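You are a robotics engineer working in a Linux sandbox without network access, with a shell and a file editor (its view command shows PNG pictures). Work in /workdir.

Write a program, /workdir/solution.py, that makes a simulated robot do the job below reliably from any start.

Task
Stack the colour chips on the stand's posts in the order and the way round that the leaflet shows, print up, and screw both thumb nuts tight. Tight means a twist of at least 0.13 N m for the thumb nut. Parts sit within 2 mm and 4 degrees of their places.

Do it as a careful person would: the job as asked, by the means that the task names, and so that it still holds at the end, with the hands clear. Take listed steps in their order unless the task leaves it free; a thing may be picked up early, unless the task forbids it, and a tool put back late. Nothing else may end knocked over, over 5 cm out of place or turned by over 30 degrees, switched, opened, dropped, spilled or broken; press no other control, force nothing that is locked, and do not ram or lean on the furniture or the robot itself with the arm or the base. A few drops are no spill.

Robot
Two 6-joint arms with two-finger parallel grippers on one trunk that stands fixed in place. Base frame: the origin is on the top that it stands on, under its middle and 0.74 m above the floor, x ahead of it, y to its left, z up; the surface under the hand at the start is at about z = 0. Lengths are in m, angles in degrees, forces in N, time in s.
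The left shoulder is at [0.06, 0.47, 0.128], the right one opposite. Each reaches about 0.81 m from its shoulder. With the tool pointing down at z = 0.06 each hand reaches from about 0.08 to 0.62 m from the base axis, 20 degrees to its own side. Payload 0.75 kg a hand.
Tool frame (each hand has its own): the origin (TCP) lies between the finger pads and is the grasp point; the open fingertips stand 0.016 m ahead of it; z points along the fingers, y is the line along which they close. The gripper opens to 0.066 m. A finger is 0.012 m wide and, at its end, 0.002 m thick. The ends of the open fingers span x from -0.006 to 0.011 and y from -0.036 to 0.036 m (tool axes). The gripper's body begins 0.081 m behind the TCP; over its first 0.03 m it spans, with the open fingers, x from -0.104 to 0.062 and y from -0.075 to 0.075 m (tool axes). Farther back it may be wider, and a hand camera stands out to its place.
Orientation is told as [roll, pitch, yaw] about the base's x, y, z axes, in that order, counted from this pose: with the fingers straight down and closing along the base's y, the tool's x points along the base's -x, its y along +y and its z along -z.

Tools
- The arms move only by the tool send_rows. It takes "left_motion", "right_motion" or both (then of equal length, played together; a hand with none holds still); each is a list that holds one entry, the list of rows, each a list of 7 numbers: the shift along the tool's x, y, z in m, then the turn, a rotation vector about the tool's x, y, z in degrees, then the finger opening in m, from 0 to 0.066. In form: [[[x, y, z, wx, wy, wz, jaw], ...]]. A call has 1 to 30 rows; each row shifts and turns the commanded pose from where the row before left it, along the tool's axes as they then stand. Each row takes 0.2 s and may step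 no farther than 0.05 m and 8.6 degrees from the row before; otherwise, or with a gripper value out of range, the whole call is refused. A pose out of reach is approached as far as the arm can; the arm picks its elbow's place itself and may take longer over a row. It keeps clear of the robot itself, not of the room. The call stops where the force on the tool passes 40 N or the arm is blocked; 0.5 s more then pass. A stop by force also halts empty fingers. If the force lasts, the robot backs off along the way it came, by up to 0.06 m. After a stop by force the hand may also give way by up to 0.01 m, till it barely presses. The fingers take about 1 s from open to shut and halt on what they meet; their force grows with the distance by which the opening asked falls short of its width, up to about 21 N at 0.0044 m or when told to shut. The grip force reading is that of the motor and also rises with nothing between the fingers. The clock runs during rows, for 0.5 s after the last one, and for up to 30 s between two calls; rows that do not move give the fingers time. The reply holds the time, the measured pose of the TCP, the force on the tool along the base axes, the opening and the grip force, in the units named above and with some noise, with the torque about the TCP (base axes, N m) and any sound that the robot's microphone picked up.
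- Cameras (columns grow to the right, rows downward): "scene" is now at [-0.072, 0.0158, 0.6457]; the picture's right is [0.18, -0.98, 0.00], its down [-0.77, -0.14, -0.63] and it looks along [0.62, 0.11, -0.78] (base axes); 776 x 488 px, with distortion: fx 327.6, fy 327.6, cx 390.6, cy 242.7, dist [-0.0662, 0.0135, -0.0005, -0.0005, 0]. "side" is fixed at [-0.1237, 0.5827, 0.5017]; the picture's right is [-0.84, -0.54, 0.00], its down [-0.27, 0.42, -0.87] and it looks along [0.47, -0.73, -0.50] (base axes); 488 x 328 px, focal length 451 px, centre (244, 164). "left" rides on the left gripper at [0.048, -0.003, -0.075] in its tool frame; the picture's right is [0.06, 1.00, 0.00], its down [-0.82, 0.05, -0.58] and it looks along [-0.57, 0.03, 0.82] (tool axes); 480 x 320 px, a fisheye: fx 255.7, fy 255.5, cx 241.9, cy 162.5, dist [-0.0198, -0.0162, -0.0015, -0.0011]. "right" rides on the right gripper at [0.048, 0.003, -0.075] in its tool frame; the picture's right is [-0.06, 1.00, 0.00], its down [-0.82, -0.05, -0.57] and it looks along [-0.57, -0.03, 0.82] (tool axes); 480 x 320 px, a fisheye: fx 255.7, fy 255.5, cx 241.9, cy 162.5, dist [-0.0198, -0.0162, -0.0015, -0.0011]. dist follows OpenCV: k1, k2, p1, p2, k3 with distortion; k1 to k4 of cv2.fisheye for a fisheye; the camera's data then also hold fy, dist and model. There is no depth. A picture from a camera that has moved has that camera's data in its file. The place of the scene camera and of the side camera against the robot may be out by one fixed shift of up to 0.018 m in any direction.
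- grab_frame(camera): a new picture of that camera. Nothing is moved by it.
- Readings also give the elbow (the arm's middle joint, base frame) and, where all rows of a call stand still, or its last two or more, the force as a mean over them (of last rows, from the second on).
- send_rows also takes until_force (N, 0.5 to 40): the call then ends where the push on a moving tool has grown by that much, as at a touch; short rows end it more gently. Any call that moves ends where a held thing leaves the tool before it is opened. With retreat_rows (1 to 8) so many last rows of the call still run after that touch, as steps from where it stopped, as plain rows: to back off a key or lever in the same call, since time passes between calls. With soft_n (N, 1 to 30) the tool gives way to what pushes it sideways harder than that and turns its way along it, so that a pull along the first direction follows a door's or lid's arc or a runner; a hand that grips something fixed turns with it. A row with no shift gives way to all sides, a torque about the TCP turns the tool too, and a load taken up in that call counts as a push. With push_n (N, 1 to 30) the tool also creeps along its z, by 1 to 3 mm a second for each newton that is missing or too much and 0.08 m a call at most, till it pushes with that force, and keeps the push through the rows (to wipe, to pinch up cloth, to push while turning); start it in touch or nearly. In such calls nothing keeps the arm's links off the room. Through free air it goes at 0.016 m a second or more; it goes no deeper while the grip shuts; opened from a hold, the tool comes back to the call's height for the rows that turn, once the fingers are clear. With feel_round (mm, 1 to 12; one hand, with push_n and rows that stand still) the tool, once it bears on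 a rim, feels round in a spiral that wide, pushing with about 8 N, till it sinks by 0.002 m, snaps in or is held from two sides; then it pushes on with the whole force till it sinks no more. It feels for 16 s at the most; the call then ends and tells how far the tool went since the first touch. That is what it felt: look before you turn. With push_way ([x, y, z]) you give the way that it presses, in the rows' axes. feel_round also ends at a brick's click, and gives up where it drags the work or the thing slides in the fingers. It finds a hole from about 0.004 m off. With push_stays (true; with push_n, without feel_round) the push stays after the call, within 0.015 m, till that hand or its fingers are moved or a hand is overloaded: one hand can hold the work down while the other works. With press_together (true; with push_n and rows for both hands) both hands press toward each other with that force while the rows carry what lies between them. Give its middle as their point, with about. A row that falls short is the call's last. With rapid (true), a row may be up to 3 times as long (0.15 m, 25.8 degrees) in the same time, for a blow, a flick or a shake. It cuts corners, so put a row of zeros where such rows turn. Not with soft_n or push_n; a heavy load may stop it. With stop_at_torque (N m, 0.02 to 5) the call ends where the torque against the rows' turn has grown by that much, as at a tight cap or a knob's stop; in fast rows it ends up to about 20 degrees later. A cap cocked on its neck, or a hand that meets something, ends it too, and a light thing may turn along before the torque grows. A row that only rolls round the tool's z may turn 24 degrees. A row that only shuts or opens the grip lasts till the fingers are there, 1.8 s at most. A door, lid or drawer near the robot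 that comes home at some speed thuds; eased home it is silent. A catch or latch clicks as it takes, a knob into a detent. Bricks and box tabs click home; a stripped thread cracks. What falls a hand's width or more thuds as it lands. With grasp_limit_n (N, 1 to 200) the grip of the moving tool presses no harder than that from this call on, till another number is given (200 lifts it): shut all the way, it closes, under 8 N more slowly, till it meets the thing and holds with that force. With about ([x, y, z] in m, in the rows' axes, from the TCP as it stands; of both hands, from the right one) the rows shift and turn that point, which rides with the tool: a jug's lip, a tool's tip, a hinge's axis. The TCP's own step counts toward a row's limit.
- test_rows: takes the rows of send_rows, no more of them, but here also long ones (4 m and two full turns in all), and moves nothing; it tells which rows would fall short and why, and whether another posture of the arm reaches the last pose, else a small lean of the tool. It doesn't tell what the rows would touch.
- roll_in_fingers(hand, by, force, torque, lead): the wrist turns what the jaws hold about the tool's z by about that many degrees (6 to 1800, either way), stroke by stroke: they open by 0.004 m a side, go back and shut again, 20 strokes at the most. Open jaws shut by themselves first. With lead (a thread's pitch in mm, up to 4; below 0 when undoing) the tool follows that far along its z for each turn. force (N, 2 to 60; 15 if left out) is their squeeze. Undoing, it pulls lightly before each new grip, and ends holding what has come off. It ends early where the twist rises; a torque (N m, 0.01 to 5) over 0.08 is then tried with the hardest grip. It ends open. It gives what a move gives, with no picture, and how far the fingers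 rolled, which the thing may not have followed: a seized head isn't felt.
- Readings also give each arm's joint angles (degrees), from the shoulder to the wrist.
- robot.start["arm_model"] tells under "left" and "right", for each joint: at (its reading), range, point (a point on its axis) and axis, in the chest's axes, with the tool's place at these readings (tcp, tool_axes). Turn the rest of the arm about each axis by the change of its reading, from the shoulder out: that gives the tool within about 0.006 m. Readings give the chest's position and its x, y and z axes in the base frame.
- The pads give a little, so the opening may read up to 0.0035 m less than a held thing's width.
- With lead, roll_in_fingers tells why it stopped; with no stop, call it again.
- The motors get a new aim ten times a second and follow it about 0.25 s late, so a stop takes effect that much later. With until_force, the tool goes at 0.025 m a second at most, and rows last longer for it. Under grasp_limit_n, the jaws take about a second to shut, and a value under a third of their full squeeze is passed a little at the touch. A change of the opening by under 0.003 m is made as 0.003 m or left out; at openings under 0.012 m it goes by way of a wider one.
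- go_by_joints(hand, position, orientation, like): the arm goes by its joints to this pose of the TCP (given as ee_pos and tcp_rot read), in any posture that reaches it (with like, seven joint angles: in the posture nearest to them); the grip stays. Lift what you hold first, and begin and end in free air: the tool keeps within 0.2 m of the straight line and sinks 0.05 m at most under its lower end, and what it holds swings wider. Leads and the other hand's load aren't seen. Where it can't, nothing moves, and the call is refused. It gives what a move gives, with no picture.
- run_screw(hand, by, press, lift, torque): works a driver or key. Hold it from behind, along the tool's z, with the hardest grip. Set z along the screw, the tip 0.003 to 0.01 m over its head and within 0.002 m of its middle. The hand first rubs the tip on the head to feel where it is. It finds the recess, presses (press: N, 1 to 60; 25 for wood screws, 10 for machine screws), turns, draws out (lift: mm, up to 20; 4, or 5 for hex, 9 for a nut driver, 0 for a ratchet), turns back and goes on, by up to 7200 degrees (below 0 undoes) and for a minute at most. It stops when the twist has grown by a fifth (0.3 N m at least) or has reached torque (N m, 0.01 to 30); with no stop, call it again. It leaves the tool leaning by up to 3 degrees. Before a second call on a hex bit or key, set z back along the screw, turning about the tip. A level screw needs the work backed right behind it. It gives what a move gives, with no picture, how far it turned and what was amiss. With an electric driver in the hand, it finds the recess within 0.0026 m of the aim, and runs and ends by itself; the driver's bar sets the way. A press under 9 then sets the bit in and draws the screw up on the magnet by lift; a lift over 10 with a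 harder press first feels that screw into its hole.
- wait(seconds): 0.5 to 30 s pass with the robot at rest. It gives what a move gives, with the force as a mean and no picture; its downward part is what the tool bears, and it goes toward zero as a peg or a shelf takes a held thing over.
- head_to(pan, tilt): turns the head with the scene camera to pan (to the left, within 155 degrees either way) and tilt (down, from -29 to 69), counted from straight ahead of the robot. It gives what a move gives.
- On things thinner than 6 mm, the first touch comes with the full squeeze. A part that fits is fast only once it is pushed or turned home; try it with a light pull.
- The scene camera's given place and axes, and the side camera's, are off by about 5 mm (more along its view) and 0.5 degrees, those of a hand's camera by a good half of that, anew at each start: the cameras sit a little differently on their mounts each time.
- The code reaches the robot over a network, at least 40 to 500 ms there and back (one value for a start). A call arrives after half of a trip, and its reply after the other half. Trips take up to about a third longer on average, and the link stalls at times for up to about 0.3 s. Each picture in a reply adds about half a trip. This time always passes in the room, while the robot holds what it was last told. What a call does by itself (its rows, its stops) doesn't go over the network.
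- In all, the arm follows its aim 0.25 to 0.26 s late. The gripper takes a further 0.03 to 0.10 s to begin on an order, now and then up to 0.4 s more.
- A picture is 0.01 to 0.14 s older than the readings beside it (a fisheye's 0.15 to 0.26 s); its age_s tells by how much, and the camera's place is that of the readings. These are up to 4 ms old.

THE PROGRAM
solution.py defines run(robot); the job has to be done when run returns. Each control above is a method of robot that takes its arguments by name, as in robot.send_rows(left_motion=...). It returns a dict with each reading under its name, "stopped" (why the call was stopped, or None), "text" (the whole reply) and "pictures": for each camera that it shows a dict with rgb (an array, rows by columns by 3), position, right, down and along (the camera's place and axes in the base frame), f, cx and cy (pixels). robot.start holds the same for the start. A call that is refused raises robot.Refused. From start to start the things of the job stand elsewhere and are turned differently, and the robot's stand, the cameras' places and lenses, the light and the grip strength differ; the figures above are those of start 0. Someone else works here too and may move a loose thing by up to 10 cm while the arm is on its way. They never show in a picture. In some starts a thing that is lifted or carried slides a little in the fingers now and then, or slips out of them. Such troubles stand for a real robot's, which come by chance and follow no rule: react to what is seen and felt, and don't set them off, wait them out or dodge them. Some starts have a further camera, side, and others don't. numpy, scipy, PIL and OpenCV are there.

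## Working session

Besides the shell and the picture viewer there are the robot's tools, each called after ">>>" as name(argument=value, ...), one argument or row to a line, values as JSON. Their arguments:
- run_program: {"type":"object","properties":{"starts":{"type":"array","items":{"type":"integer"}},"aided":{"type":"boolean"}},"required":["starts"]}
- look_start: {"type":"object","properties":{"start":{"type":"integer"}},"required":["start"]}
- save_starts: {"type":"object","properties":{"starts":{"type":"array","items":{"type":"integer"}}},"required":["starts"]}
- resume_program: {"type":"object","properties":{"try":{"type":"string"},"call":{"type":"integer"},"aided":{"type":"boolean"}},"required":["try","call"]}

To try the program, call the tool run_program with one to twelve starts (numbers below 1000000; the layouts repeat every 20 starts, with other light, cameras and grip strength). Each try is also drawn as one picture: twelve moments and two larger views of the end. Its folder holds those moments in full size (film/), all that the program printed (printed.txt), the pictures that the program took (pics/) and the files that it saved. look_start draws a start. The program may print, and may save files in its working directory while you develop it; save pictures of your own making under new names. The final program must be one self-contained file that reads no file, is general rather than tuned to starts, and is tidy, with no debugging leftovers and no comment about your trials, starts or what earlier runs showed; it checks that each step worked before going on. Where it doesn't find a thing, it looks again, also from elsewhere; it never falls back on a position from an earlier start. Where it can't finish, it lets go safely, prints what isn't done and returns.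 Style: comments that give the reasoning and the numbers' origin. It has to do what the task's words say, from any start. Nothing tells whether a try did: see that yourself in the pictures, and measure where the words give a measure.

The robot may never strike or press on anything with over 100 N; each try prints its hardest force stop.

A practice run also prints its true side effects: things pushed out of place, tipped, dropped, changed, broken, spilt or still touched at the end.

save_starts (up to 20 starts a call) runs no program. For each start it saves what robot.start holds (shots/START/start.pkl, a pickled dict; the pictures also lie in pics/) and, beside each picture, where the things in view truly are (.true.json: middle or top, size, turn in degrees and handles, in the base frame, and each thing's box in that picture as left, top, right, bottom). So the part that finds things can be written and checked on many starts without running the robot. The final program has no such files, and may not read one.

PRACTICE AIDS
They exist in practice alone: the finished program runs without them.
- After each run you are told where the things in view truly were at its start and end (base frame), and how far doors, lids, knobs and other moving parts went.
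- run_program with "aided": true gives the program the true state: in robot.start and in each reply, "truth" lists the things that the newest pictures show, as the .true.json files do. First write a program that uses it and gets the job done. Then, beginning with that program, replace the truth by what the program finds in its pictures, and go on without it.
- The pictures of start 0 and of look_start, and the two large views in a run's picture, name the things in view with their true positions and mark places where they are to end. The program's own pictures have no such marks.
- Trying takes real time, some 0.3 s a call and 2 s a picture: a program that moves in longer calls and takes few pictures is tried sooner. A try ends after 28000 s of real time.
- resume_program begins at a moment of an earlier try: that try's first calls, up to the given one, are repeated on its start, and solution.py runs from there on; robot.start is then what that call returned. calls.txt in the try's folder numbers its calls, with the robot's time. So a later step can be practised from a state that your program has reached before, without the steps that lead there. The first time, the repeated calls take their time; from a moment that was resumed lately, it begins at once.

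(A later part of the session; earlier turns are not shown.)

```bash
cd /workdir && for s in 0 8; do echo "== $s"; grep -E "TIGHTEN|AGAIN|tight |roll|true" runs/023_start$s/printed.txt | awk '/roll/{r=$4" j"$5" o"$6" T"$8" q"$12; next} /true/{ $1="";$2="";$3=""; print r, $0; next} {print}' | sed "s/'//g; s/thumb, //g; s/chip , /S/g" | awk '/TIGHTEN|AGAIN|tight /{print; next} {split($4,a,"T"); if (a[2]>0.1 || $1>30 || $1<0) print}' | cut -c1-120 | head -120; done
```

```text
== 0
98 j0 o0.0245 T0.054 q159.7    [(-113.0, 0.305, 0.078), (S-90.0, 0.332, 0.041)]
-270 j0.04 o0.0394 T-0.037 q-109.9    [(-113.0, 0.305, 0.078), (S-90.0, 0.332, 0.041)]
270 j0 o0.0245 T0.026 q159.9    [(-23.0, 0.305, 0.077), (S-90.0, 0.332, 0.041)]
-270 j0.04 o0.0403 T-0.018 q-109.9    [(-23.0, 0.305, 0.077), (S-90.0, 0.332, 0.041)]
270 j0 o0.0245 T0.092 q159.1    [(68.0, 0.305, 0.076), (S-90.0, 0.332, 0.041)]
-270 j0.04 o0.0403 T-0.057 q-110.4    [(68.0, 0.305, 0.076), (S-90.0, 0.332, 0.041)]
271 j0 o0.0245 T0.083 q159.2    [(158.0, 0.305, 0.076), (S-89.0, 0.332, 0.041)]
-270 j0.04 o0.0403 T-0.075 q-110.2    [(158.0, 0.305, 0.076), (S-89.0, 0.332, 0.041)]
270 j0 o0.0245 T0.074 q159.2    [(-112.0, 0.305, 0.075), (S-89.0, 0.332, 0.041)]
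-270 j0.04 o0.0403 T0.005 q-110.7    [(-112.0, 0.305, 0.075), (S-89.0, 0.332, 0.041)]
271 j0 o0.0245 T0.078 q159.3    [(-23.0, 0.304, 0.074), (S-89.0, 0.331, 0.041)]
-270 j0.04 o0.0403 T0.003 q-110.5    [(-22.0, 0.303, 0.074), (S-89.0, 0.33, 0.041)]
271 j0 o0.0247 T0.083 q159.4    [(68.0, 0.303, 0.073), (S-89.0, 0.33, 0.041)]
-270 j0.04 o0.0396 T-0.044 q-110.1    [(68.0, 0.303, 0.073), (S-89.0, 0.33, 0.041)]
270 j0 o0.0247 T0.088 q159.0    [(158.0, 0.302, 0.073), (S-89.0, 0.329, 0.041)]
-270 j0.04 o0.0396 T0.014 q-110.9    [(157.0, 0.302, 0.073), (S-89.0, 0.329, 0.041)]
103 j0 o0.0247 T0.042 q-8.3    [(55.0, 0.302, 0.072), (S-89.0, 0.329, 0.041)]
  79   180 TIGHTEN right 0 2.792526803190927
8 j0 o0.025 T0.108 q55.9    [(-1.0, 0.302, 0.072), (S-89.0, 0.329, 0.041)]
3 j0 o0.025 T0.133 q58.7    [(-4.0, 0.302, 0.072), (S-89.0, 0.329, 0.041)]
3 j0 o0.025 T0.167 q61.5    [(-7.0, 0.302, 0.072), (S-89.0, 0.329, 0.041)]
2 j0 o0.025 T0.119 q63.3    [(-8.0, 0.302, 0.072), (S-89.0, 0.329, 0.041)]
3 j0 o0.025 T0.180 q65.9    [(-11.0, 0.302, 0.072), (S-89.0, 0.329, 0.041)]
2 j0 o0.025 T0.152 q67.6    [(-13.0, 0.302, 0.072), (S-89.0, 0.329, 0.041)]
3 j0 o0.025 T0.198 q70.3    [(-15.0, 0.302, 0.072), (S-89.0, 0.329, 0.041)]
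2 j0 o0.025 T0.213 q71.7    [(-16.0, 0.302, 0.072), (S-89.0, 0.329, 0.041)]
2 j0 o0.025 T0.192 q73.3    [(-18.0, 0.302, 0.072), (S-89.0, 0.329, 0.041)]
2 j0 o0.025 T0.209 q74.7    [(-19.0, 0.302, 0.072), (S-89.0, 0.329, 0.041)]
2 j0 o0.025 T0.253 q75.9    [(-20.0, 0.302, 0.072), (S-89.0, 0.329, 0.041)]
2 j0 o0.025 T0.234 q77.5    [(-22.0, 0.302, 0.072), (S-89.0, 0.329, 0.041)]
2 j0 o0.0252 T0.216 q79.1    [(-22.0, 0.302, 0.072), (S-89.0, 0.329, 0.041)]
2 j0 o0.0252 T0.225 q80.6    [(-22.0, 0.302, 0.072), (S-89.0, 0.329, 0.041)]
2 j0 o0.0252 T0.169 q82.5    [(-22.0, 0.302, 0.072), (S-89.0, 0.329, 0.041)]
2 j0 o0.0254 T0.192 q83.8    [(-22.0, 0.302, 0.072), (S-89.0, 0.329, 0.041)]
2 j0 o0.0252 T0.172 q85.4    [(-22.0, 0.302, 0.072), (S-89.0, 0.329, 0.041)]
2 j0 o0.0252 T0.182 q86.9    [(-22.0, 0.302, 0.072), (S-89.0, 0.329, 0.041)]
2 j0 o0.025 T0.121 q88.8    [(-22.0, 0.302, 0.072), (S-89.0, 0.329, 0.041)]
3 j0 o0.025 T0.147 q91.6    [(-22.0, 0.302, 0.072), (S-89.0, 0.329, 0.041)]
3 j0 o0.0248 T0.104 q94.9    [(-22.0, 0.302, 0.072), (S-89.0, 0.329, 0.041)]
3 j0 o0.0247 T0.213 q97.1    [(-22.0, 0.302, 0.072), (S-89.0, 0.329, 0.041)]
2 j0 o0.0247 T0.243 q98.4    [(-22.0, 0.302, 0.072), (S-89.0, 0.329, 0.041)]
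2 j0 o0.0247 T0.263 q99.8    [(-22.0, 0.302, 0.072), (S-89.0, 0.329, 0.041)]
2 j0 o0.0247 T0.333 q100.8    [(-22.0, 0.302, 0.072), (S-89.0, 0.329, 0.041)]
 117   227   tight True turned 28
 117   227 AGAIN 0
 117   227 TIGHTEN right 0 1.5707963267948966
-101 j0.04 o0.0398 T-0.043 q0.4    [(-22.0, 0.302, 0.072), (S-89.0, 0.329, 0.041)]
8 j0 o0.0247 T0.172 q7.6    [(-22.0, 0.302, 0.072), (S-89.0, 0.329, 0.041)]
2 j0 o0.0247 T0.230 q8.7    [(-22.0, 0.302, 0.072), (S-89.0, 0.329, 0.041)]
2 j0 o0.0247 T0.267 q9.9    [(-22.0, 0.302, 0.072), (S-89.0, 0.329, 0.041)]
2 j0 o0.0247 T0.310 q11.1    [(-22.0, 0.302, 0.072), (S-89.0, 0.329, 0.041)]
 128   245   tight True turned 38
 128   245 AGAIN 1
 128   245 TIGHTEN right 0 1.5707963267948966
-11 j0.04 o0.0396 T-0.047 q0.4    [(-22.0, 0.302, 0.072), (S-89.0, 0.329, 0.041)]
8 j0 o0.0247 T0.143 q7.3    [(-22.0, 0.302, 0.072), (S-89.0, 0.329, 0.041)]
3 j0 o0.0247 T0.247 q9.6    [(-22.0, 0.302, 0.072), (S-89.0, 0.329, 0.041)]
2 j0 o0.0247 T0.310 q10.6    [(-22.0, 0.302, 0.072), (S-89.0, 0.329, 0.041)]
 140   266   tight True turned 48
105 j0 o0.0247 T0.097 q159.3    [(-148.0, 0.37, 0.078), (-22.0, 0.302, 0.072), (S-89.0, 0.329, 0.041)]
-270 j0.04 o0.0403 T0.005 q-110.7    [(-148.0, 0.37, 0.078), (-22.0, 0.302, 0.072), (S-89.0, 0.329, 0.041)]
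271 j0 o0.0245 T0.048 q159.6    [(-59.0, 0.37, 0.077), (-22.0, 0.302, 0.072), (S-89.0, 0.329, 0.041)]
-270 j0.04 o0.0403 T-0.035 q-110.1    [(-59.0, 0.37, 0.077), (-22.0, 0.302, 0.072), (S-89.0, 0.329, 0.041)]
270 j0 o0.0245 T0.089 q159.5    [(32.0, 0.37, 0.076), (-22.0, 0.302, 0.072), (S-89.0, 0.329, 0.041)]
-270 j0.04 o0.0403 T-0.025 q-110.2    [(31.0, 0.37, 0.076), (-22.0, 0.302, 0.072), (S-89.0, 0.329, 0.041)]
270 j0 o0.0245 T0.050 q159.4    [(122.0, 0.37, 0.075), (-22.0, 0.302, 0.072), (S-90.0, 0.329, 0.041)]
-270 j0.04 o0.0403 T-0.031 q-110.3    [(121.0, 0.37, 0.075), (-22.0, 0.302, 0.072), (S-90.0, 0.329, 0.041)]
270 j0 o0.0245 T0.033 q159.5    [(-149.0, 0.37, 0.075), (-23.0, 0.302, 0.072), (S-90.0, 0.329, 0.041)]
-270 j0.04 o0.0403 T-0.024 q-110.3    [(-149.0, 0.37, 0.075), (-23.0, 0.302, 0.072), (S-90.0, 0.329, 0.041)]
270 j0 o0.0247 T0.048 q159.7    [(-59.0, 0.37, 0.074), (-23.0, 0.302, 0.072), (S-90.0, 0.329, 0.041)]
-270 j0.04 o0.0396 T-0.020 q-110.1    [(-59.0, 0.37, 0.074), (-23.0, 0.302, 0.072), (S-90.0, 0.329, 0.041)]
270 j0 o0.0247 T0.051 q159.5    [(31.0, 0.37, 0.073), (-23.0, 0.302, 0.072), (S-91.0, 0.329, 0.041)]
-270 j0.04 o0.0396 T-0.029 q-110.3    [(31.0, 0.37, 0.073), (-23.0, 0.302, 0.072), (S-91.0, 0.329, 0.041)]
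270 j0 o0.0247 T0.113 q159.1    [(121.0, 0.37, 0.073), (-24.0, 0.302, 0.072), (S-91.0, 0.329, 0.041)]
-270 j0.04 o0.0396 T-0.024 q-110.7    [(121.0, 0.37, 0.072), (-24.0, 0.302, 0.072), (S-91.0, 0.329, 0.041)]
95 j0 o0.0245 T0.064 q-16.3    [(27.0, 0.37, 0.072), (-24.0, 0.302, 0.072), (S-91.0, 0.329, 0.041)]
 212   422 TIGHTEN right 1 2.792526803190927
8 j0 o0.0252 T0.114 q55.0    [(-26.0, 0.37, 0.072), (-24.0, 0.302, 0.072), (S-91.0, 0.329, 0.041)]
3 j0 o0.0252 T0.143 q57.8    [(-29.0, 0.37, 0.072), (-24.0, 0.302, 0.072), (S-91.0, 0.329, 0.041)]
3 j0 o0.025 T0.129 q60.9    [(-29.0, 0.37, 0.072), (-24.0, 0.302, 0.072), (S-91.0, 0.329, 0.041)]
3 j0 o0.0248 T0.120 q64.0    [(-29.0, 0.37, 0.072), (-24.0, 0.302, 0.072), (S-91.0, 0.329, 0.041)]
3 j0 o0.0247 T0.161 q66.7    [(-29.0, 0.37, 0.072), (-24.0, 0.302, 0.072), (S-91.0, 0.329, 0.041)]
2 j0 o0.0247 T0.206 q67.8    [(-30.0, 0.37, 0.072), (-24.0, 0.302, 0.072), (S-91.0, 0.329, 0.041)]
2 j0 o0.0247 T0.182 q69.5    [(-31.0, 0.37, 0.072), (-24.0, 0.302, 0.072), (S-91.0, 0.329, 0.041)]
2 j0 o0.0247 T0.151 q71.2    [(-32.0, 0.37, 0.072), (-24.0, 0.302, 0.072), (S-91.0, 0.329, 0.041)]
3 j0 o0.0247 T0.243 q73.6    [(-34.0, 0.37, 0.072), (-24.0, 0.302, 0.072), (S-91.0, 0.329, 0.041)]
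2 j0 o0.0247 T0.260 q74.9    [(-35.0, 0.37, 0.072), (-24.0, 0.302, 0.072), (S-91.0, 0.329, 0.041)]
2 j0 o0.0247 T0.257 q76.5    [(-37.0, 0.37, 0.072), (-24.0, 0.302, 0.072), (S-91.0, 0.329, 0.041)]
2 j0 o0.0247 T0.268 q77.9    [(-38.0, 0.37, 0.072), (-24.0, 0.302, 0.072), (S-91.0, 0.329, 0.041)]
2 j0 o0.0247 T0.228 q79.7    [(-39.0, 0.37, 0.072), (-24.0, 0.302, 0.072), (S-91.0, 0.329, 0.041)]
2 j0 o0.0247 T0.258 q81.0    [(-41.0, 0.37, 0.072), (-24.0, 0.302, 0.072), (S-91.0, 0.329, 0.041)]
2 j0 o0.0247 T0.214 q82.8    [(-42.0, 0.37, 0.072), (-24.0, 0.302, 0.072), (S-91.0, 0.329, 0.041)]
2 j0 o0.0247 T0.230 q84.2    [(-44.0, 0.37, 0.072), (-24.0, 0.302, 0.072), (S-91.0, 0.329, 0.041)]
2 j0 o0.0247 T0.301 q85.2    [(-45.0, 0.37, 0.072), (-24.0, 0.302, 0.072), (S-91.0, 0.329, 0.041)]
 244   466   tight True turned 13
 244   466 AGAIN 0
 244   466 TIGHTEN right 1 1.5707963267948966
-85 j0.04 o0.0398 T-0.010 q0.2    [(-44.0, 0.37, 0.072), (-24.0, 0.302, 0.072), (S-91.0, 0.329, 0.041)]
8 j0 o0.025 T0.238 q6.9    [(-45.0, 0.37, 0.072), (-24.0, 0.302, 0.072), (S-91.0, 0.329, 0.041)]
2 j0 o0.025 T0.242 q8.3    [(-45.0, 0.37, 0.072), (-24.0, 0.302, 0.072), (S-91.0, 0.329, 0.041)]
2 j0 o0.025 T0.147 q10.5    [(-45.0, 0.37, 0.072), (-25.0, 0.302, 0.072), (S-92.0, 0.329, 0.041)]
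3 j0 o0.025 T0.159 q13.4    [(-45.0, 0.37, 0.072), (-25.0, 0.302, 0.072), (S-92.0, 0.329, 0.041)]
3 j0 o0.0248 T0.122 q16.7    [(-45.0, 0.37, 0.072), (-25.0, 0.302, 0.072), (S-92.0, 0.329, 0.041)]
3 j0 o0.0247 T0.122 q19.7    [(-45.0, 0.37, 0.072), (-25.0, 0.302, 0.072), (S-92.0, 0.329, 0.041)]
3 j0 o0.0247 T0.167 q22.4    [(-45.0, 0.37, 0.072), (-25.0, 0.302, 0.072), (S-92.0, 0.329, 0.041)]
2 j0 o0.0245 T0.170 q23.8    [(-45.0, 0.37, 0.072), (-25.0, 0.302, 0.072), (S-92.0, 0.329, 0.041)]
2 j0 o0.0245 T0.216 q25.0    [(-45.0, 0.37, 0.072), (-25.0, 0.302, 0.072), (S-92.0, 0.329, 0.041)]
2 j0 o0.0245 T0.226 q26.4    [(-45.0, 0.37, 0.072), (-25.0, 0.302, 0.072), (S-92.0, 0.329, 0.041)]
2 j0 o0.0245 T0.285 q27.5    [(-45.0, 0.37, 0.072), (-25.0, 0.302, 0.072), (S-92.0, 0.329, 0.041)]
2 j0 o0.0247 T0.326 q28.7    [(-45.0, 0.37, 0.072), (-25.0, 0.302, 0.072), (S-92.0, 0.329, 0.041)]
 265   497   tight True turned 41
 265   497 AGAIN 1
 265   497 TIGHTEN right 1 1.5707963267948966
-29 j0.04 o0.0394 T-0.003 q0.1    [(-45.0, 0.37, 0.072), (-25.0, 0.302, 0.072), (S-92.0, 0.329, 0.041)]
8 j0 o0.0252 T0.238 q6.5    [(-45.0, 0.37, 0.072), (-25.0, 0.302, 0.072), (S-92.0, 0.329, 0.041)]
2 j0 o0.0252 T0.213 q8.2    [(-45.0, 0.37, 0.072), (-25.0, 0.302, 0.072), (S-92.0, 0.329, 0.041)]
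2 j0 o0.0252 T0.195 q9.8    [(-45.0, 0.37, 0.072), (-25.0, 0.302, 0.072), (S-92.0, 0.329, 0.041)]
2 j0 o0.0254 T0.169 q11.5    [(-45.0, 0.37, 0.072), (-25.0, 0.302, 0.072), (S-92.0, 0.329, 0.041)]
2 j0 o0.0252 T0.185 q12.9    [(-45.0, 0.37, 0.072), (-25.0, 0.302, 0.072), (S-92.0, 0.329, 0.041)]
2 j0 o0.0252 T0.162 q14.5    [(-45.0, 0.37, 0.072), (-25.0, 0.302, 0.072), (S-92.0, 0.329, 0.041)]
== 8
99 j0 o0.0244 T0.065 q159.7    [(-52.0, 0.305, 0.078), (S-90.0, 0.332, 0.041)]
-270 j0.04 o0.0405 T-0.048 q-109.9    [(-52.0, 0.305, 0.078), (S-90.0, 0.332, 0.041)]
270 j0 o0.0242 T0.059 q159.7    [(38.0, 0.305, 0.077), (S-90.0, 0.332, 0.041)]
-270 j0.04 o0.0403 T-0.035 q-110.0    [(37.0, 0.305, 0.077), (S-90.0, 0.332, 0.041)]
270 j0 o0.0242 T0.081 q159.1    [(128.0, 0.305, 0.076), (S-90.0, 0.332, 0.041)]
-270 j0.04 o0.0403 T-0.002 q-110.8    [(128.0, 0.305, 0.076), (S-90.0, 0.332, 0.041)]
271 j0 o0.0242 T0.073 q159.5    [(-142.0, 0.305, 0.076), (S-90.0, 0.332, 0.041)]
-270 j0.04 o0.0403 T0.012 q-110.6    [(-142.0, 0.305, 0.076), (S-90.0, 0.332, 0.041)]
271 j0 o0.0242 T0.101 q159.2    [(-52.0, 0.305, 0.075), (S-90.0, 0.332, 0.041)]
-270 j0.04 o0.0403 T0.008 q-110.8    [(-52.0, 0.305, 0.075), (S-90.0, 0.332, 0.041)]
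271 j0 o0.0242 T0.055 q159.5    [(37.0, 0.304, 0.074), (S-91.0, 0.331, 0.041)]
-270 j0.04 o0.0403 T-0.040 q-110.2    [(37.0, 0.304, 0.074), (S-91.0, 0.331, 0.041)]
270 j0 o0.0242 T0.071 q159.1    [(127.0, 0.304, 0.073), (S-91.0, 0.331, 0.041)]
-270 j0.04 o0.0403 T-0.014 q-110.7    [(127.0, 0.304, 0.073), (S-91.0, 0.331, 0.041)]
271 j0 o0.0242 T0.037 q159.5    [(-143.0, 0.305, 0.073), (S-90.0, 0.331, 0.041)]
-270 j0.04 o0.0403 T-0.020 q-110.3    [(-143.0, 0.303, 0.073), (S-90.0, 0.33, 0.041)]
101 j0 o0.0244 T0.011 q-9.7    [(117.0, 0.302, 0.072), (S-92.0, 0.329, 0.041)]
  81   170 TIGHTEN right 0 2.792526803190927
8 j0 o0.0251 T0.118 q55.4    [(62.0, 0.302, 0.072), (S-92.0, 0.329, 0.041)]
3 j0 o0.0251 T0.134 q58.3    [(59.0, 0.302, 0.072), (S-92.0, 0.329, 0.041)]
3 j0 o0.0251 T0.178 q61.0    [(56.0, 0.302, 0.072), (S-92.0, 0.329, 0.041)]
2 j0 o0.0251 T0.149 q62.7    [(54.0, 0.302, 0.072), (S-92.0, 0.329, 0.041)]
3 j0 o0.0251 T0.214 q65.2    [(52.0, 0.302, 0.072), (S-92.0, 0.329, 0.041)]
2 j0 o0.0251 T0.205 q66.8    [(50.0, 0.302, 0.072), (S-92.0, 0.329, 0.041)]
2 j0 o0.0251 T0.209 q68.2    [(49.0, 0.302, 0.072), (S-92.0, 0.329, 0.041)]
2 j0 o0.0251 T0.222 q69.7    [(47.0, 0.302, 0.072), (S-92.0, 0.329, 0.041)]
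2 j0 o0.0251 T0.240 q71.0    [(46.0, 0.302, 0.072), (S-92.0, 0.329, 0.041)]
2 j0 o0.0251 T0.313 q72.0    [(45.0, 0.302, 0.072), (S-92.0, 0.329, 0.041)]
 108   207   tight True turned -0
 108   207 AGAIN 0
 108   207 TIGHTEN right 0 1.5707963267948966
-72 j0.04 o0.04 T-0.020 q0.2    [(45.0, 0.302, 0.072), (S-92.0, 0.329, 0.041)]
8 j0 o0.0246 T0.457 q5.2    [(45.0, 0.302, 0.072), (S-92.0, 0.329, 0.041)]
 116   219   tight True turned 4
 116   219 AGAIN 1
 116   219 TIGHTEN right 0 1.5707963267948966
-5 j0.04 o0.0396 T0.004 q0.0    [(45.0, 0.302, 0.072), (S-92.0, 0.329, 0.041)]
8 j0 o0.0246 T0.471 q4.8    [(45.0, 0.302, 0.072), (S-92.0, 0.329, 0.041)]
 121   224   tight True turned 9
104 j0 o0.0244 T0.086 q159.4    [(45.0, 0.302, 0.072), (-150.0, 0.37, 0.078), (S-92.0, 0.329, 0.041)]
-270 j0.04 o0.0403 T-0.017 q-110.5    [(45.0, 0.303, 0.072), (-150.0, 0.37, 0.078), (S-92.0, 0.329, 0.041)]
270 j0 o0.0244 T0.050 q159.7    [(45.0, 0.303, 0.072), (-60.0, 0.37, 0.077), (S-92.0, 0.329, 0.041)]
-270 j0.04 o0.0403 T-0.019 q-110.1    [(45.0, 0.303, 0.072), (-60.0, 0.37, 0.077), (S-92.0, 0.329, 0.041)]
270 j0 o0.0242 T0.088 q159.1    [(45.0, 0.303, 0.072), (31.0, 0.37, 0.077), (S-93.0, 0.33, 0.041)]
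-270 j0.04 o0.0403 T0.010 q-110.8    [(45.0, 0.303, 0.072), (30.0, 0.371, 0.076), (S-93.0, 0.33, 0.041)]
271 j0 o0.0242 T0.066 q159.6    [(44.0, 0.302, 0.072), (120.0, 0.37, 0.076), (S-93.0, 0.329, 0.041)]
-270 j0.04 o0.0403 T0.016 q-110.4    [(44.0, 0.302, 0.072), (120.0, 0.37, 0.076), (S-93.0, 0.329, 0.041)]
270 j0 o0.0244 T0.080 q159.5    [(43.0, 0.302, 0.072), (-150.0, 0.37, 0.075), (S-94.0, 0.329, 0.041)]
-270 j0.04 o0.0403 T-0.033 q-110.2    [(43.0, 0.302, 0.072), (-150.0, 0.37, 0.075), (S-94.0, 0.329, 0.041)]
270 j0 o0.0246 T0.055 q159.4    [(42.0, 0.302, 0.072), (-60.0, 0.37, 0.074), (S-95.0, 0.329, 0.041)]
-270 j0.04 o0.0405 T-0.011 q-110.4    [(42.0, 0.302, 0.072), (-60.0, 0.37, 0.074), (S-95.0, 0.329, 0.041)]
270 j0 o0.0246 T0.058 q159.4    [(41.0, 0.302, 0.072), (30.0, 0.37, 0.074), (S-96.0, 0.329, 0.041)]
-270 j0.04 o0.0396 T-0.001 q-110.5    [(41.0, 0.302, 0.072), (30.0, 0.37, 0.074), (S-96.0, 0.329, 0.041)]
271 j0 o0.0244 T0.095 q159.4    [(40.0, 0.302, 0.072), (119.0, 0.37, 0.073), (S-97.0, 0.329, 0.041)]
-270 j0.04 o0.0405 T-0.042 q-110.2    [(40.0, 0.302, 0.072), (119.0, 0.37, 0.073), (S-97.0, 0.329, 0.041)]
96 j0 o0.0244 T0.082 q-14.5    [(40.0, 0.302, 0.072), (23.0, 0.37, 0.072), (S-97.0, 0.329, 0.041)]
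 190   363 TIGHTEN right 1 2.792526803190927
8 j0 o0.0251 T0.130 q63.1    [(40.0, 0.302, 0.072), (-40.0, 0.37, 0.072), (S-97.0, 0.329, 0.041)]
8 j0 o0.0251 T0.126 q138.2    [(40.0, 0.303, 0.072), (-115.0, 0.37, 0.073), (S-97.0, 0.33, 0.041)]
3 j0 o0.0251 T0.109 q141.3    [(40.0, 0.303, 0.072), (-118.0, 0.371, 0.072), (S-97.0, 0.33, 0.041)]
3 j0 o0.0251 T0.132 q144.1    [(40.0, 0.303, 0.072), (-121.0, 0.371, 0.072), (S-97.0, 0.33, 0.041)]
3 j0 o0.0251 T0.128 q147.1    [(40.0, 0.303, 0.072), (-124.0, 0.371, 0.072), (S-97.0, 0.33, 0.041)]
3 j0 o0.0251 T0.158 q149.9    [(41.0, 0.303, 0.072), (-127.0, 0.371, 0.072), (S-97.0, 0.33, 0.041)]
3 j0 o0.0251 T0.175 q152.8    [(41.0, 0.303, 0.072), (-129.0, 0.371, 0.072), (S-97.0, 0.33, 0.041)]
2 j0 o0.0251 T0.195 q154.2    [(41.0, 0.303, 0.072), (-131.0, 0.371, 0.072), (S-97.0, 0.33, 0.041)]
2 j0 o0.0251 T0.209 q155.6    [(41.0, 0.303, 0.072), (-132.0, 0.371, 0.072), (S-97.0, 0.33, 0.041)]
2 j0 o0.0251 T0.182 q157.3    [(41.0, 0.303, 0.072), (-134.0, 0.371, 0.072), (S-97.0, 0.33, 0.041)]
2 j0 o0.0251 T0.213 q158.5    [(41.0, 0.303, 0.072), (-135.0, 0.371, 0.072), (S-97.0, 0.33, 0.041)]
2 j0 o0.0251 T0.199 q160.1    [(41.0, 0.303, 0.072), (-136.0, 0.371, 0.072), (S-97.0, 0.33, 0.041)]
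 227   406   tight False turned 87
 227   406 TIGHTEN right 1 2.792526803190927
-160 j0.04 o0.04 T-0.049 q0.4    [(41.0, 0.303, 0.072), (-136.0, 0.371, 0.072), (S-97.0, 0.33, 0.041)]
8 j0 o0.0248 T0.322 q6.2    [(40.0, 0.303, 0.072), (-140.0, 0.37, 0.072), (S-98.0, 0.33, 0.041)]
 237   424   tight True turned 93
 237   424 AGAIN 0
 237   424 TIGHTEN right 1 1.5707963267948966
-6 j0.04 o0.0398 T-0.045 q0.4    [(40.0, 0.303, 0.072), (-140.0, 0.37, 0.072), (S-98.0, 0.33, 0.041)]
8 j0 o0.0248 T0.376 q5.8    [(40.0, 0.303, 0.072), (-140.0, 0.37, 0.072), (S-98.0, 0.33, 0.041)]
 247   441   tight True turned 99
 247   441 AGAIN 1
 247   441 TIGHTEN right 1 1.5707963267948966
-6 j0.04 o0.0398 T-0.044 q0.4    [(40.0, 0.303, 0.072), (-140.0, 0.37, 0.072), (S-98.0, 0.33, 0.041)]
8 j0 o0.0248 T0.384 q5.7    [(40.0, 0.303, 0.072), (-140.0, 0.37, 0.072), (S-98.0, 0.33, 0.041)]
 252   446   tight True turned 104
```

```bash
cd /workdir && for s in 0 2 7 8; do echo "== $s"; grep -E "AGAIN|tight |roll|true|SOUND|Trying|Not done|All chips" runs/023_start$s/printed.txt | awk '/ roll /{r="T"$8; next} / true /{ $1="";$2="";$3=""; t=$0; next} /tight /{print $3,$4,$6,r,t; next} /AGAIN/{next} {print}' | sed "s/'//g; s/thumb, //g; s/chip , /S/g" | cut -c1-140; done
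```

```text
== 0
tight True 28 T0.333    [(-22.0, 0.302, 0.072), (S-89.0, 0.329, 0.041)]
tight True 38 T0.310    [(-22.0, 0.302, 0.072), (S-89.0, 0.329, 0.041)]
tight True 48 T0.310    [(-22.0, 0.302, 0.072), (S-89.0, 0.329, 0.041)]
tight True 13 T0.301    [(-45.0, 0.37, 0.072), (-24.0, 0.302, 0.072), (S-91.0, 0.329, 0.041)]
tight True 41 T0.326    [(-45.0, 0.37, 0.072), (-25.0, 0.302, 0.072), (S-92.0, 0.329, 0.041)]
tight True 70 T0.341    [(-45.0, 0.37, 0.072), (-25.0, 0.302, 0.072), (S-92.0, 0.329, 0.041)]
Not done: the black chip is not stacked; the blue chip is not stacked; the brown chip is not stacked; the green chip is not stacked; the ora
== 2
tight True 2 T0.299    [(56.0, 0.302, 0.072), (S-91.0, 0.329, 0.041)]
tight True 18 T0.299    [(56.0, 0.302, 0.072), (S-91.0, 0.329, 0.041)]
tight True 34 T0.336    [(56.0, 0.302, 0.072), (S-91.0, 0.329, 0.041)]
tight True 6 T0.296    [(103.0, 0.371, 0.072), (55.0, 0.303, 0.072), (S-91.0, 0.33, 0.041)]
tight True 26 T0.290    [(102.0, 0.371, 0.072), (55.0, 0.303, 0.072), (S-92.0, 0.33, 0.041)]
tight True 46 T0.319    [(102.0, 0.371, 0.072), (54.0, 0.304, 0.072), (S-92.0, 0.33, 0.041)]
Not done: the black chip is not stacked; the blue chip is not stacked; the brown chip is not stacked; the green chip is not stacked; the ora
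== 7
tight True 5 T0.298    [(-21.0, 0.253, 0.072), (S-90.0, 0.28, 0.041)]
tight True 22 T0.356    [(-21.0, 0.253, 0.072), (S-90.0, 0.28, 0.041)]
tight True 38 T0.371    [(-21.0, 0.253, 0.072), (S-90.0, 0.28, 0.041)]
tight True 28 T0.315    [(-24.0, 0.321, 0.072), (-23.0, 0.253, 0.072), (S-93.0, 0.28, 0.041)]
tight True 40 T0.313    [(-25.0, 0.321, 0.072), (-24.0, 0.253, 0.072), (S-94.0, 0.28, 0.041)]
tight True 52 T0.332    [(-25.0, 0.321, 0.072), (-24.0, 0.253, 0.072), (S-94.0, 0.28, 0.041)]
Not done: the black chip is not stacked; the blue chip is not stacked; the brown chip is not stacked; the green chip is not stacked; the ora
== 8
tight True -0 T0.313    [(45.0, 0.302, 0.072), (S-92.0, 0.329, 0.041)]
tight True 4 T0.457    [(45.0, 0.302, 0.072), (S-92.0, 0.329, 0.041)]
tight True 9 T0.471    [(45.0, 0.302, 0.072), (S-92.0, 0.329, 0.041)]
tight False 87 T0.199    [(41.0, 0.303, 0.072), (-136.0, 0.371, 0.072), (S-97.0, 0.33, 0.041)]
tight True 93 T0.322    [(40.0, 0.303, 0.072), (-140.0, 0.37, 0.072), (S-98.0, 0.33, 0.041)]
tight True 99 T0.376    [(40.0, 0.303, 0.072), (-140.0, 0.37, 0.072), (S-98.0, 0.33, 0.041)]
tight True 104 T0.384    [(40.0, 0.303, 0.072), (-140.0, 0.37, 0.072), (S-98.0, 0.33, 0.041)]
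Not done: the black chip is not stacked; the blue chip is not stacked; the brown chip is not stacked; the green chip is not stacked; the ora
```

```bash
cd /workdir && ./build.sh && cat src/1_geometry.py src/2_view.py
```

```text
"""Stack the colour chips on the stand's posts as the leaflet shows, and screw both thumb nuts tight.

A chip's holes clear the posts by half a millimetre, while the arms' readings are off by several
millimetres and degrees. So the program works in the frame of the kit's board and steers by sight:

1. The scene camera finds the board, the stand and the chips, and reads their order off the leaflet.
2. Each picture from a hand is fitted to the kit's edges, which corrects that arm's readings.
3. A chip is taken by its long edges, threaded over both posts with its neck toward the pedestal's
   narrow end, and checked on the stack. If one hand can't do all that, it is passed on by way of the rails.
4. A nut is stood upright if need be, set on its post, spun down by the wrist and tightened by torque.

A step that fails raises Trouble. The hands are then emptied, whatever is lost is looked for, and the
step is tried again. Lengths are in metres and angles in radians, unless a comment says otherwise.
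"""
import itertools

import cv2
import numpy as np
from scipy.optimize import least_squares, linear_sum_assignment
from scipy.spatial.transform import Rotation

MM = 0.001
DEG = np.pi / 180
TURN = 2 * np.pi


# ---------------------------------------------------------------- poses (4 x 4)

def pose(shift=(0, 0, 0), turn=(0, 0, 0)):
    T = np.eye(4)
    T[:3, :3] = cv2.Rodrigues(np.array(turn, float))[0]
    T[:3, 3] = shift
    return T


def inv(T):
    return np.linalg.inv(T)


def carry(T, points):
    return np.asarray(points, float) @ T[:3, :3].T + T[:3, 3]


def nudged(T, d):
    """T shifted by d[:3] and turned about its own origin by d[3:], both in the outer axes."""
    out = pose(T[:3, 3] + d[:3], d[3:])
    out[:3, :3] = out[:3, :3] @ T[:3, :3]
    return out


def gap(T, goal):
    """The d for which nudged(T, d) is goal."""
    turn = Rotation.from_matrix(goal[:3, :3] @ T[:3, :3].T).as_rotvec()
    return np.r_[goal[:3, 3] - T[:3, 3], turn]


def raised(T, dz):
    return pose((0, 0, dz)) @ T


def at_height(T, z):
    return raised(T, z - T[2, 3])


def flat(x, y, z, yaw=0.0):
    return pose((x, y, z), (0, 0, yaw))


def yaw_of(T):
    return np.arctan2(T[1, 0], T[0, 0])


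def tilt_of(T):
    return np.arccos(np.clip(T[2, 2], -1, 1))


def spread(x, y, z, roll, pitch, yaw):
    """Covariance of a pose from its standard deviations in mm and degrees."""
    return np.diag(np.r_[np.array([x, y, z]) * MM, np.array([roll, pitch, yaw]) * DEG] ** 2 + 1e-12)


FINGERS_DOWN = np.diag([-1.0, 1.0, -1.0, 1.0])
NUDGED = spread(2, 2, 0, 0, 0, 2)        # the doubt about a loose thing that has been touched


# ---------------------------------------------------------------- shapes of the kit
# Dimensions in mm, by photogrammetry of the parts. A chip's x points to its neck, the
# stand's x to the narrow end of its pedestal, and the board's x away from the robot.

class Shape:
    """Upright prisms: points on their rims to look for, and boxes that hide other things.

    A rim point holds x, y, its outward normal, two heights (that of the sharpest edge when the
    side wall faces the camera, NaN if there is none then, and when it faces away), and 1 if the
    picture is known to get lighter outward of it."""

    def __init__(self):
        self.rim = np.zeros((0, 7))
        self.boxes = []

    def points(self, xy, normal, z, outward=0):
        z = np.broadcast_to(z, (len(xy), 2))
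        self.rim = np.vstack([self.rim, np.c_[xy * MM, normal, z * MM, np.full(len(xy), outward)]])

    def line(self, a, b, z, step=2.0, outward=0):
        """An edge from a to b, with the material on its left, and its mirror image in y."""
        a, b = np.array(a, float), np.array(b, float)
        length = np.linalg.norm(b - a)
        n = max(2, round(length / step))
        xy = a + (np.arange(n)[:, None] + 0.5) / n * (b - a)
        normal = np.tile([b[1] - a[1], a[0] - b[0]], (n, 1)) / length
        for side in (1, -1):
            self.points(xy * (1, side), normal * (1, side), z, outward)

    def circle(self, x, radius, z, n, hole=False):
        angle = np.arange(n) * 2 * np.pi / n
        out = np.c_[np.cos(angle), np.sin(angle)]
        self.points(out * radius + (x, 0), -out if hole else out, z)

    def box(self, x, y, z):
        self.boxes.append(np.sort([x, y, z]).T * MM)


CHIP_WIDTH, CHIP_THICK = 42 * MM, 3.15 * MM
HOLES = np.array([[-31, 0, 0], [37, 0, 0]]) * MM         # a chip's origin is on its top face
POSTS = np.array([[-27, 0, 74], [41, 0, 74]]) * MM       # tips; heights count from the table
SEAT_X = POSTS[0, 0] - HOLES[0, 0]                       # a stacked chip's middle on the stand
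POST_TOP, PEDESTAL_TOP, RAIL_TOP, BOARD_TOP = 74 * MM, 30 * MM, 16 * MM, 8 * MM
BOARD_HALF = np.array([140, 335]) * MM
NUT_WIDTH, NUT_HEIGHT = 26 * MM, 14 * MM                 # a nut's origin is its middle
FREE_THREAD = 5.80 * TURN                                # a nut is on its seat after 6 turns
NUT_FOOT = np.array([[0, 0, -NUT_HEIGHT / 2]])
LEAFLET_MIDDLE, LEAFLET_LEAN = 133 * MM, 28 * DEG
RACK_ROWS = (-65, 63)
RACK_PLACES = [flat(x * MM, y * MM, RAIL_TOP + CHIP_THICK)
               for x in RACK_ROWS for y in (-260, -186, -112, 112, 186, 260)]
CHIP_OUTLINE = [(-47, 16), (-45.5, 19.5), (-42, 21), (19.5, 21), (22, 19.5), (24, 17), (27, 10), (47, 10)]
CHIP_OUTLINE += [(x, -y) for x, y in reversed(CHIP_OUTLINE)]


def nut_hull(knurls):
    """Rings round a nut, as radius and height: its top face, its knurled head and its collar."""
    return np.array([(r * np.cos(a), r * np.sin(a), z) for a in np.arange(0, 360, 10) * DEG
                     for r, z in ((12.4, 7), (12.7, 6), (knurls, -2), (7, -7))]) * MM


# Seen from afar and aslant, the lower knurls mirror the table and hardly show as brass.
NUT_HULL, NUT_FROM_AFAR = nut_hull(12.7), nut_hull(12.0)


def chip_shape():
    s = Shape()
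    s.line((-47, 15), (-47, 0), 0)
    s.line((18, 21), (-41, 21), 0)
    s.line((26.2, 12), (24, 17), 0)
    s.line((45, 10), (29, 10), 0)
    s.line((47, 0), (47, 7.5), 0, 1.5)
    for hole in HOLES:
        s.circle(hole[0] / MM, 3.5, 0, 14, hole=True)
    s.box((-47, 27), (-21, 21), (-3.1, 0))
    s.box((27, 47), (-10, 10), (-3.1, 0))
    return s


def stand_shape(chips=0, bottom=np.nan):
    """The stand with so many chips on it. Its edges are bevelled, so they show about a millimetre under
    the faces. The foot's bottom edge merges with its shadow and serves for a rough search only."""
    s = Shape()
    for a, b in (((-65, 41), (-65, 0)), ((61, 44.93), (-61, 44.93)), ((65, 0), (65, 41))):
        s.line(a, b, (bottom, 18.64), outward=1)
    s.box((-65, 65), (-45, 45), (8, 20))
    s.box((-39, 23), (-15, 15), (20, 30))
    s.box((23, 49), (-8, 8), (20, 30))
    for post in POSTS / MM:
        s.box((post[0] - 3, post[0] + 3), (-3, 3), (30, 74))
    if chips:
        z = (30, 30 + chips * CHIP_THICK / MM)
        s.box((-43, 31), (-21, 21), z)
        s.box((31, 51), (-10, 10), z)
    else:
        for a, b in (((-38.8, 13), (-38.8, 0)), ((21, 14.8), (-37, 14.8)), ((23, 10), (23, 14)),
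                     ((47.5, 8), (25, 8)), ((49.1, 0), (49.1, 7))):
            s.line(a, b, 29.35)
    return s


def board_shape():
    s = Shape()
    x, y = 139.85, 334.8
    for a, b in (((-x, 330), (-x, 0)), ((136, y), (-136, y)), ((x, 0), (x, 330))):
        s.line(a, b, (0.7, 7.3), 7)
    for rail in (row + dx for row in RACK_ROWS for dx in (-41, 27.95)):
        s.line((rail - 3, 283), (rail - 3, 89), 15.7, 4)
        s.line((rail + 3, 89), (rail + 3, 283), 15.7, 4)
        s.line((rail - 2, 87), (rail + 2, 87), 15.7, 1)
        s.line((rail + 2, 285), (rail - 2, 285), 15.7, 1)
        for side in (1, -1):
            s.box((rail - 3, rail + 3), (87 * side, 285 * side), (8, 16))
    s.box((-140, 140), (-335, 335), (0, 8))
    return s


def leaflet_shape():
    """An A3 sheet that leans back, as a flight of steps in front of it. Its origin is under its middle."""
    s = Shape()
    for z in range(0, 280, 40):
        s.box(((z - LEAFLET_MIDDLE / MM) * np.tan(LEAFLET_LEAN), 80), (-210, 210), (0, z + 40))
    return s


def block_shape(half, z):
    s = Shape()
    s.box((-half, half), (-half, half), z)
    return s


CHIP, BOARD, LEAFLET = chip_shape(), board_shape(), leaflet_shape()
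NUT, POLE = block_shape(13, (-7, 7)), block_shape(30, (0, 700))

# Edges of one finger in tool axes, y counted outward from its gripping face: the inner
# side, the tip and the outer side. They were triangulated from the hand cameras.
FINGER_EDGES = np.array([[[-20.5, 4.8, -44], [-1, 0, 15.9]], [[0.4, 0, 15.9], [4.5, 0, 16]],
                         [[8, 0.9, 16], [19.6, 9, -48.2]]]) * MM
FINGER_OUTLINE = np.array([[-30, 6, -70], [-20.5, 4.8, -44], [-1, 0, 16], [8, 1, 16], [19, 24, -36],
                           [25, 32, -42], [25, 90, -42], [-30, 90, -70]]) * MM
PAD_X, TIP_Z = 2.4 * MM, 16 * MM                         # middle of a fingertip
TIPS = np.array([[PAD_X, 0, TIP_Z]])
WIDE_OPEN = 0.066


class Thing:
    def __init__(self, name, shape, T, doubt=None):
        self.name, self.shape, self.T = name, shape, T
        self.doubt = doubt        # covariance of T; None holds the thing fixed in a fit
        self.blank = False        # a chip that was last seen print down
        self.seen = 0             # rim points that were in view in the last fit
        self.match = 0.0          # share of them that lay on an edge of the picture


# ---------------------------------------------------------------- pictures

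class View:
    """A picture, its lens, and the camera's pose T in the frame that the caller works in."""

    def __init__(self, picture):
        self.rgb = np.asarray(picture["rgb"]).astype(np.float32)
        axes = np.column_stack([picture["right"], picture["down"], picture["along"]])
        self.told = pose(picture["position"], Rotation.from_matrix(axes).as_rotvec())
        self.T = self.told
        self.focal = np.array([picture["f"], picture.get("fy", picture["f"])])
        self.centre = np.array([picture["cx"], picture["cy"]])
        self.k = np.array(picture.get("dist", np.zeros(5)))
        self.fisheye = picture.get("model") == "fisheye"
        self.white = None         # the colour of a white thing, once the board has been found
        self.hidden = np.ones(self.rgb.shape[:2], np.uint8)
        self.hidden[4:-4, 4:-4] = 0
        if self.fisheye:          # the image circle ends about one focal length from the centre
            rows, columns = np.indices(self.hidden.shape)
            self.hidden[np.hypot(columns - self.centre[0], rows - self.centre[1]) > self.focal[0]] = 1

    def lens(self, Q):
        """Pixels of points that are given in the camera's axes."""
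        k = self.k
        if self.fisheye:
            r = np.hypot(Q[..., 0], Q[..., 1]) + 1e-12
            t = np.minimum(np.arctan2(r, Q[..., 2]), 1.45)
            bent = t * np.polyval([k[3], k[2], k[1], k[0], 1], t * t)
            return Q[..., :2] * (bent / r)[..., None] * self.focal + self.centre
        depth = np.maximum(Q[..., 2], 0.05)
        x, y = Q[..., 0] / depth, Q[..., 1] / depth
        r2 = x * x + y * y
        gain = np.polyval([k[4], k[1], k[0], 1], r2)
        bent = [x * gain + 2 * k[2] * x * y + k[3] * (r2 + 2 * x * x),
                y * gain + k[2] * (r2 + 2 * y * y) + 2 * k[3] * x * y]
        return np.stack(bent, -1) * self.focal + self.centre

    def project(self, X):
        return self.lens((X - self.T[:3, 3]) @ self.T[:3, :3])

    def across(self, X, tangent):
        """Pixels of edge points and the unit vectors across the edge there."""
        uv = self.project(X)
        along = self.project(X + 1e-4 * tangent) - uv
        along /= np.linalg.norm(along, axis=1, keepdims=True) + 1e-12
        return uv, np.c_[-along[:, 1], along[:, 0]]

    def sample(self, uv, image=None):
        uv = np.clip(uv, -10, 10000).astype(np.float32)
        return cv2.remap(self.rgb if image is None else image, uv[..., 0], uv[..., 1],
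                         cv2.INTER_CUBIC, borderMode=cv2.BORDER_REPLICATE)

    def index(self, uv):
        rows, columns = self.hidden.shape
        return (np.clip(uv[..., 1] + 0.5, 0, rows - 1).astype(int),
                np.clip(uv[..., 0] + 0.5, 0, columns - 1).astype(int))

    def shows(self, uv):
        return self.hidden[self.index(uv)] == 0

    def hide(self, outline, margin=5):
        """Mark what lies inside a polygon in space as not to be looked at."""
        share = np.linspace(0, 1, 8)[:, None]
        X = np.vstack([a + share * (b - a) for a, b in zip(outline, np.roll(outline, -1, 0))])
        uv = np.clip(self.project(X), -5000, 5000).round().astype(np.int32)
        cv2.fillPoly(self.hidden, [uv], 1)
        cv2.polylines(self.hidden, [uv], True, 1, 2 * margin)

    def nearest_edge(self, uv, normal, reach, image=None, outward=0):
        """Offset along each normal (px) of the strongest near edge, and its strength."""
        steps = np.arange(-reach - 1, reach + 1.01, 0.25)
        strip = np.atleast_3d(self.sample(uv[:, None] + steps[:, None] * normal[:, None], image))
        rise = strip[:, 4:] - strip[:, :-4]
        slope = np.linalg.norm(rise, axis=2) * (rise.sum(axis=2).T * outward >= 0).T
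        before, here, after, steps = slope[:, :-4], slope[:, 2:-2], slope[:, 4:], steps[4:-4]
        peak = (here >= slope[:, 1:-3]) & (here >= slope[:, 3:-1]) & (here > np.maximum(before, after))
        best = np.argmax(here * peak * np.exp(-0.6 * (steps / reach) ** 2), axis=1)
        a, b, c, found = (x[np.arange(len(uv)), best] for x in (before, here, after, peak))
        return steps[best] + np.clip(0.25 * (a - c) / (a - 2 * b + c - 1e-6), -0.3, 0.3), b * found


def rim_points(thing, eye):
    """A thing's rim points as they show from the point eye, and their tangents."""
    rim = thing.shape.rim
    eye = carry(inv(thing.T), eye)
    facing = np.sum((eye[:2] - rim[:, :2]) * rim[:, 2:4], axis=1) > 0.08 * eye[2]     # by more than a sliver
    points = np.c_[rim[:, :2], np.where(facing, rim[:, 4], rim[:, 5])]
    tangents = np.c_[-rim[:, 3], rim[:, 2], np.zeros(len(rim))]
    return carry(thing.T, points), tangents @ thing.T[:3, :3].T


def unblocked(X, eye, things, owner=None):
    """Which of the points X no thing's box hides from eye, with 1.5 mm to spare."""
    clear = np.ones(len(X), bool)
    spare = np.array([1.5, 1.5, 0]) * MM
    for number, thing in enumerate(things):
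        back = inv(thing.T)
        start = carry(back, X)
        way = carry(back, eye) - start + 1e-12
        for low, high in thing.shape.boxes:
            a, b = (low - spare - start) / way, (high + spare - start) / way
            enter, leave = np.minimum(a, b).max(axis=1), np.maximum(a, b).min(axis=1)
            hit = (leave > enter) & (leave > 0.002) & (enter < 1)
            if owner is not None:                    # a rim lies on its own box
                hit &= (owner != number) | (enter > 0)
            clear &= ~hit
    return clear


def visible_rims(view, things, blockers=()):
    eye = view.T[:3, 3]
    rims = [rim_points(thing, eye) for thing in things]
    X, tangent = (np.vstack(part) for part in zip(*rims))
    owner = np.repeat(np.arange(len(things)), [len(rim[0]) for rim in rims])
    outward = np.concatenate([thing.shape.rim[:, 6] for thing in things])
    uv, normal = view.across(np.nan_to_num(X), tangent)
    keep = np.flatnonzero(view.shows(uv) & np.isfinite(X[:, 2]))
    keep = keep[unblocked(X[keep], eye, list(things) + list(blockers), owner[keep])]
    return X[keep], uv[keep], normal[keep], owner[keep], outward[keep]


def pose_slopes(view, X, normal, origin):
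    """How far (px) each edge point moves across its edge when nudged about origin."""
    uv = view.project(X)
    G = np.column_stack([np.sum((view.project(X + step) - uv) * normal, axis=1)
                         for step in 1e-6 * np.eye(3)]) / 1e-6
    return np.c_[G, np.cross(X - origin, G)]


EDGE_STRENGTH = 9.0     # grey levels a pixel: above the cameras' grain
EDGE_NOISE = 0.5        # px; single edges are better, but neighbours share their errors


def fit(view, things, view_doubt=None, reaches=(6, 4, 2.5, 1.5, 1.5), blockers=(), image=None):
    """Move the camera and the things, as far as their doubts allow, till their rims lie on
    the picture's edges. Returns the covariances that remain, the camera's first."""
    bodies = [view] + list(things)
    doubts = [view_doubt] + [thing.doubt for thing in things]
    free = [i for i, doubt in enumerate(doubts) if doubt is not None]
    before = [body.T for body in bodies]
    prior = np.zeros((6 * len(free),) * 2)
    for j, i in enumerate(free):
        prior[6 * j:6 * j + 6, 6 * j:6 * j + 6] = inv(doubts[i])
    information = prior
    for thing in things:
        thing.seen, thing.match = 0, 0.0
    for reach in reaches:
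        X, uv, normal, owner, outward = visible_rims(view, things, blockers)
        if len(X) < 10:
            break
        offset, strength = view.nearest_edge(uv, normal, reach, image, outward)
        J = np.zeros((len(X), len(prior)))
        for j, i in enumerate(free):
            mine = owner == i - 1 if i else slice(None)
            slopes = pose_slopes(view, X[mine], normal[mine], bodies[i].T[:3, 3])
            J[mine, 6 * j:6 * j + 6] = slopes if i else -slopes
        trust = (strength > EDGE_STRENGTH) * np.minimum(strength / (4 * EDGE_STRENGTH), 1)
        back = np.concatenate([gap(bodies[i].T, before[i]) for i in free])
        step = np.zeros(len(prior))
        for width in reach / np.array([1.5, 2.5, 4, 4, 4]):      # Cauchy weights, ever stricter
            weight = trust / (1 + ((offset - J @ step) / width) ** 2) / EDGE_NOISE ** 2
            information = (J.T * weight) @ J + prior
            step = np.linalg.solve(information, (J.T * weight) @ offset + prior @ back)
        for j, i in enumerate(free):
            bodies[i].T = nudged(bodies[i].T, step[6 * j:6 * j + 6])
        on_edge = (strength > EDGE_STRENGTH) & (np.abs(offset - J @ step) < 0.7)
        for number, thing in enumerate(things):
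            thing.seen = int(np.sum(owner == number))
            thing.match = np.sum(on_edge[owner == number]) / max(thing.seen, 1)
    left = inv(information)
    for j, i in enumerate(free):
        doubts[i] = left[6 * j:6 * j + 6, 6 * j:6 * j + 6]
    return doubts


def overall_match(things):
    return sum(t.match * t.seen for t in things) / max(sum(t.seen for t in things), 1)


def swing_onto(view, things, span, blockers=()):
    """First guesses for a fit: the camera turned, within span, so that most rims meet edges."""
    X, _, normal, *_ = visible_rims(view, things, blockers)
    stride = len(X) // 300 + 1
    X, normal = X[::stride], normal[::stride]
    soft = cv2.GaussianBlur(view.rgb, (0, 0), 2.5)
    gx, gy = cv2.Sobel(soft, -1, 1, 0) / 8, cv2.Sobel(soft, -1, 0, 1) / 8
    angles = np.arange(-span, span + 1e-6, DEG)
    turns = np.stack(np.meshgrid(angles, angles, angles[::2]), -1).reshape(-1, 3)
    axes = view.T[:3, :3] @ Rotation.from_rotvec(turns).as_matrix()
    at = view.index(view.lens((X - view.T[:3, 3]) @ axes))
    slope = np.linalg.norm(gx[at] * normal[:, :1] + gy[at] * normal[:, 1:], axis=2)
    score = (np.minimum(slope, 10) * (view.hidden[at] == 0)).sum(axis=1)
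    guesses = []
    for _ in range(3):
        best = turns[np.argmax(score)]
        guesses.append(view.T @ pose(turn=best))
        score[np.linalg.norm(turns - best, axis=1) < 2.5 * DEG] = 0
    return guesses
```

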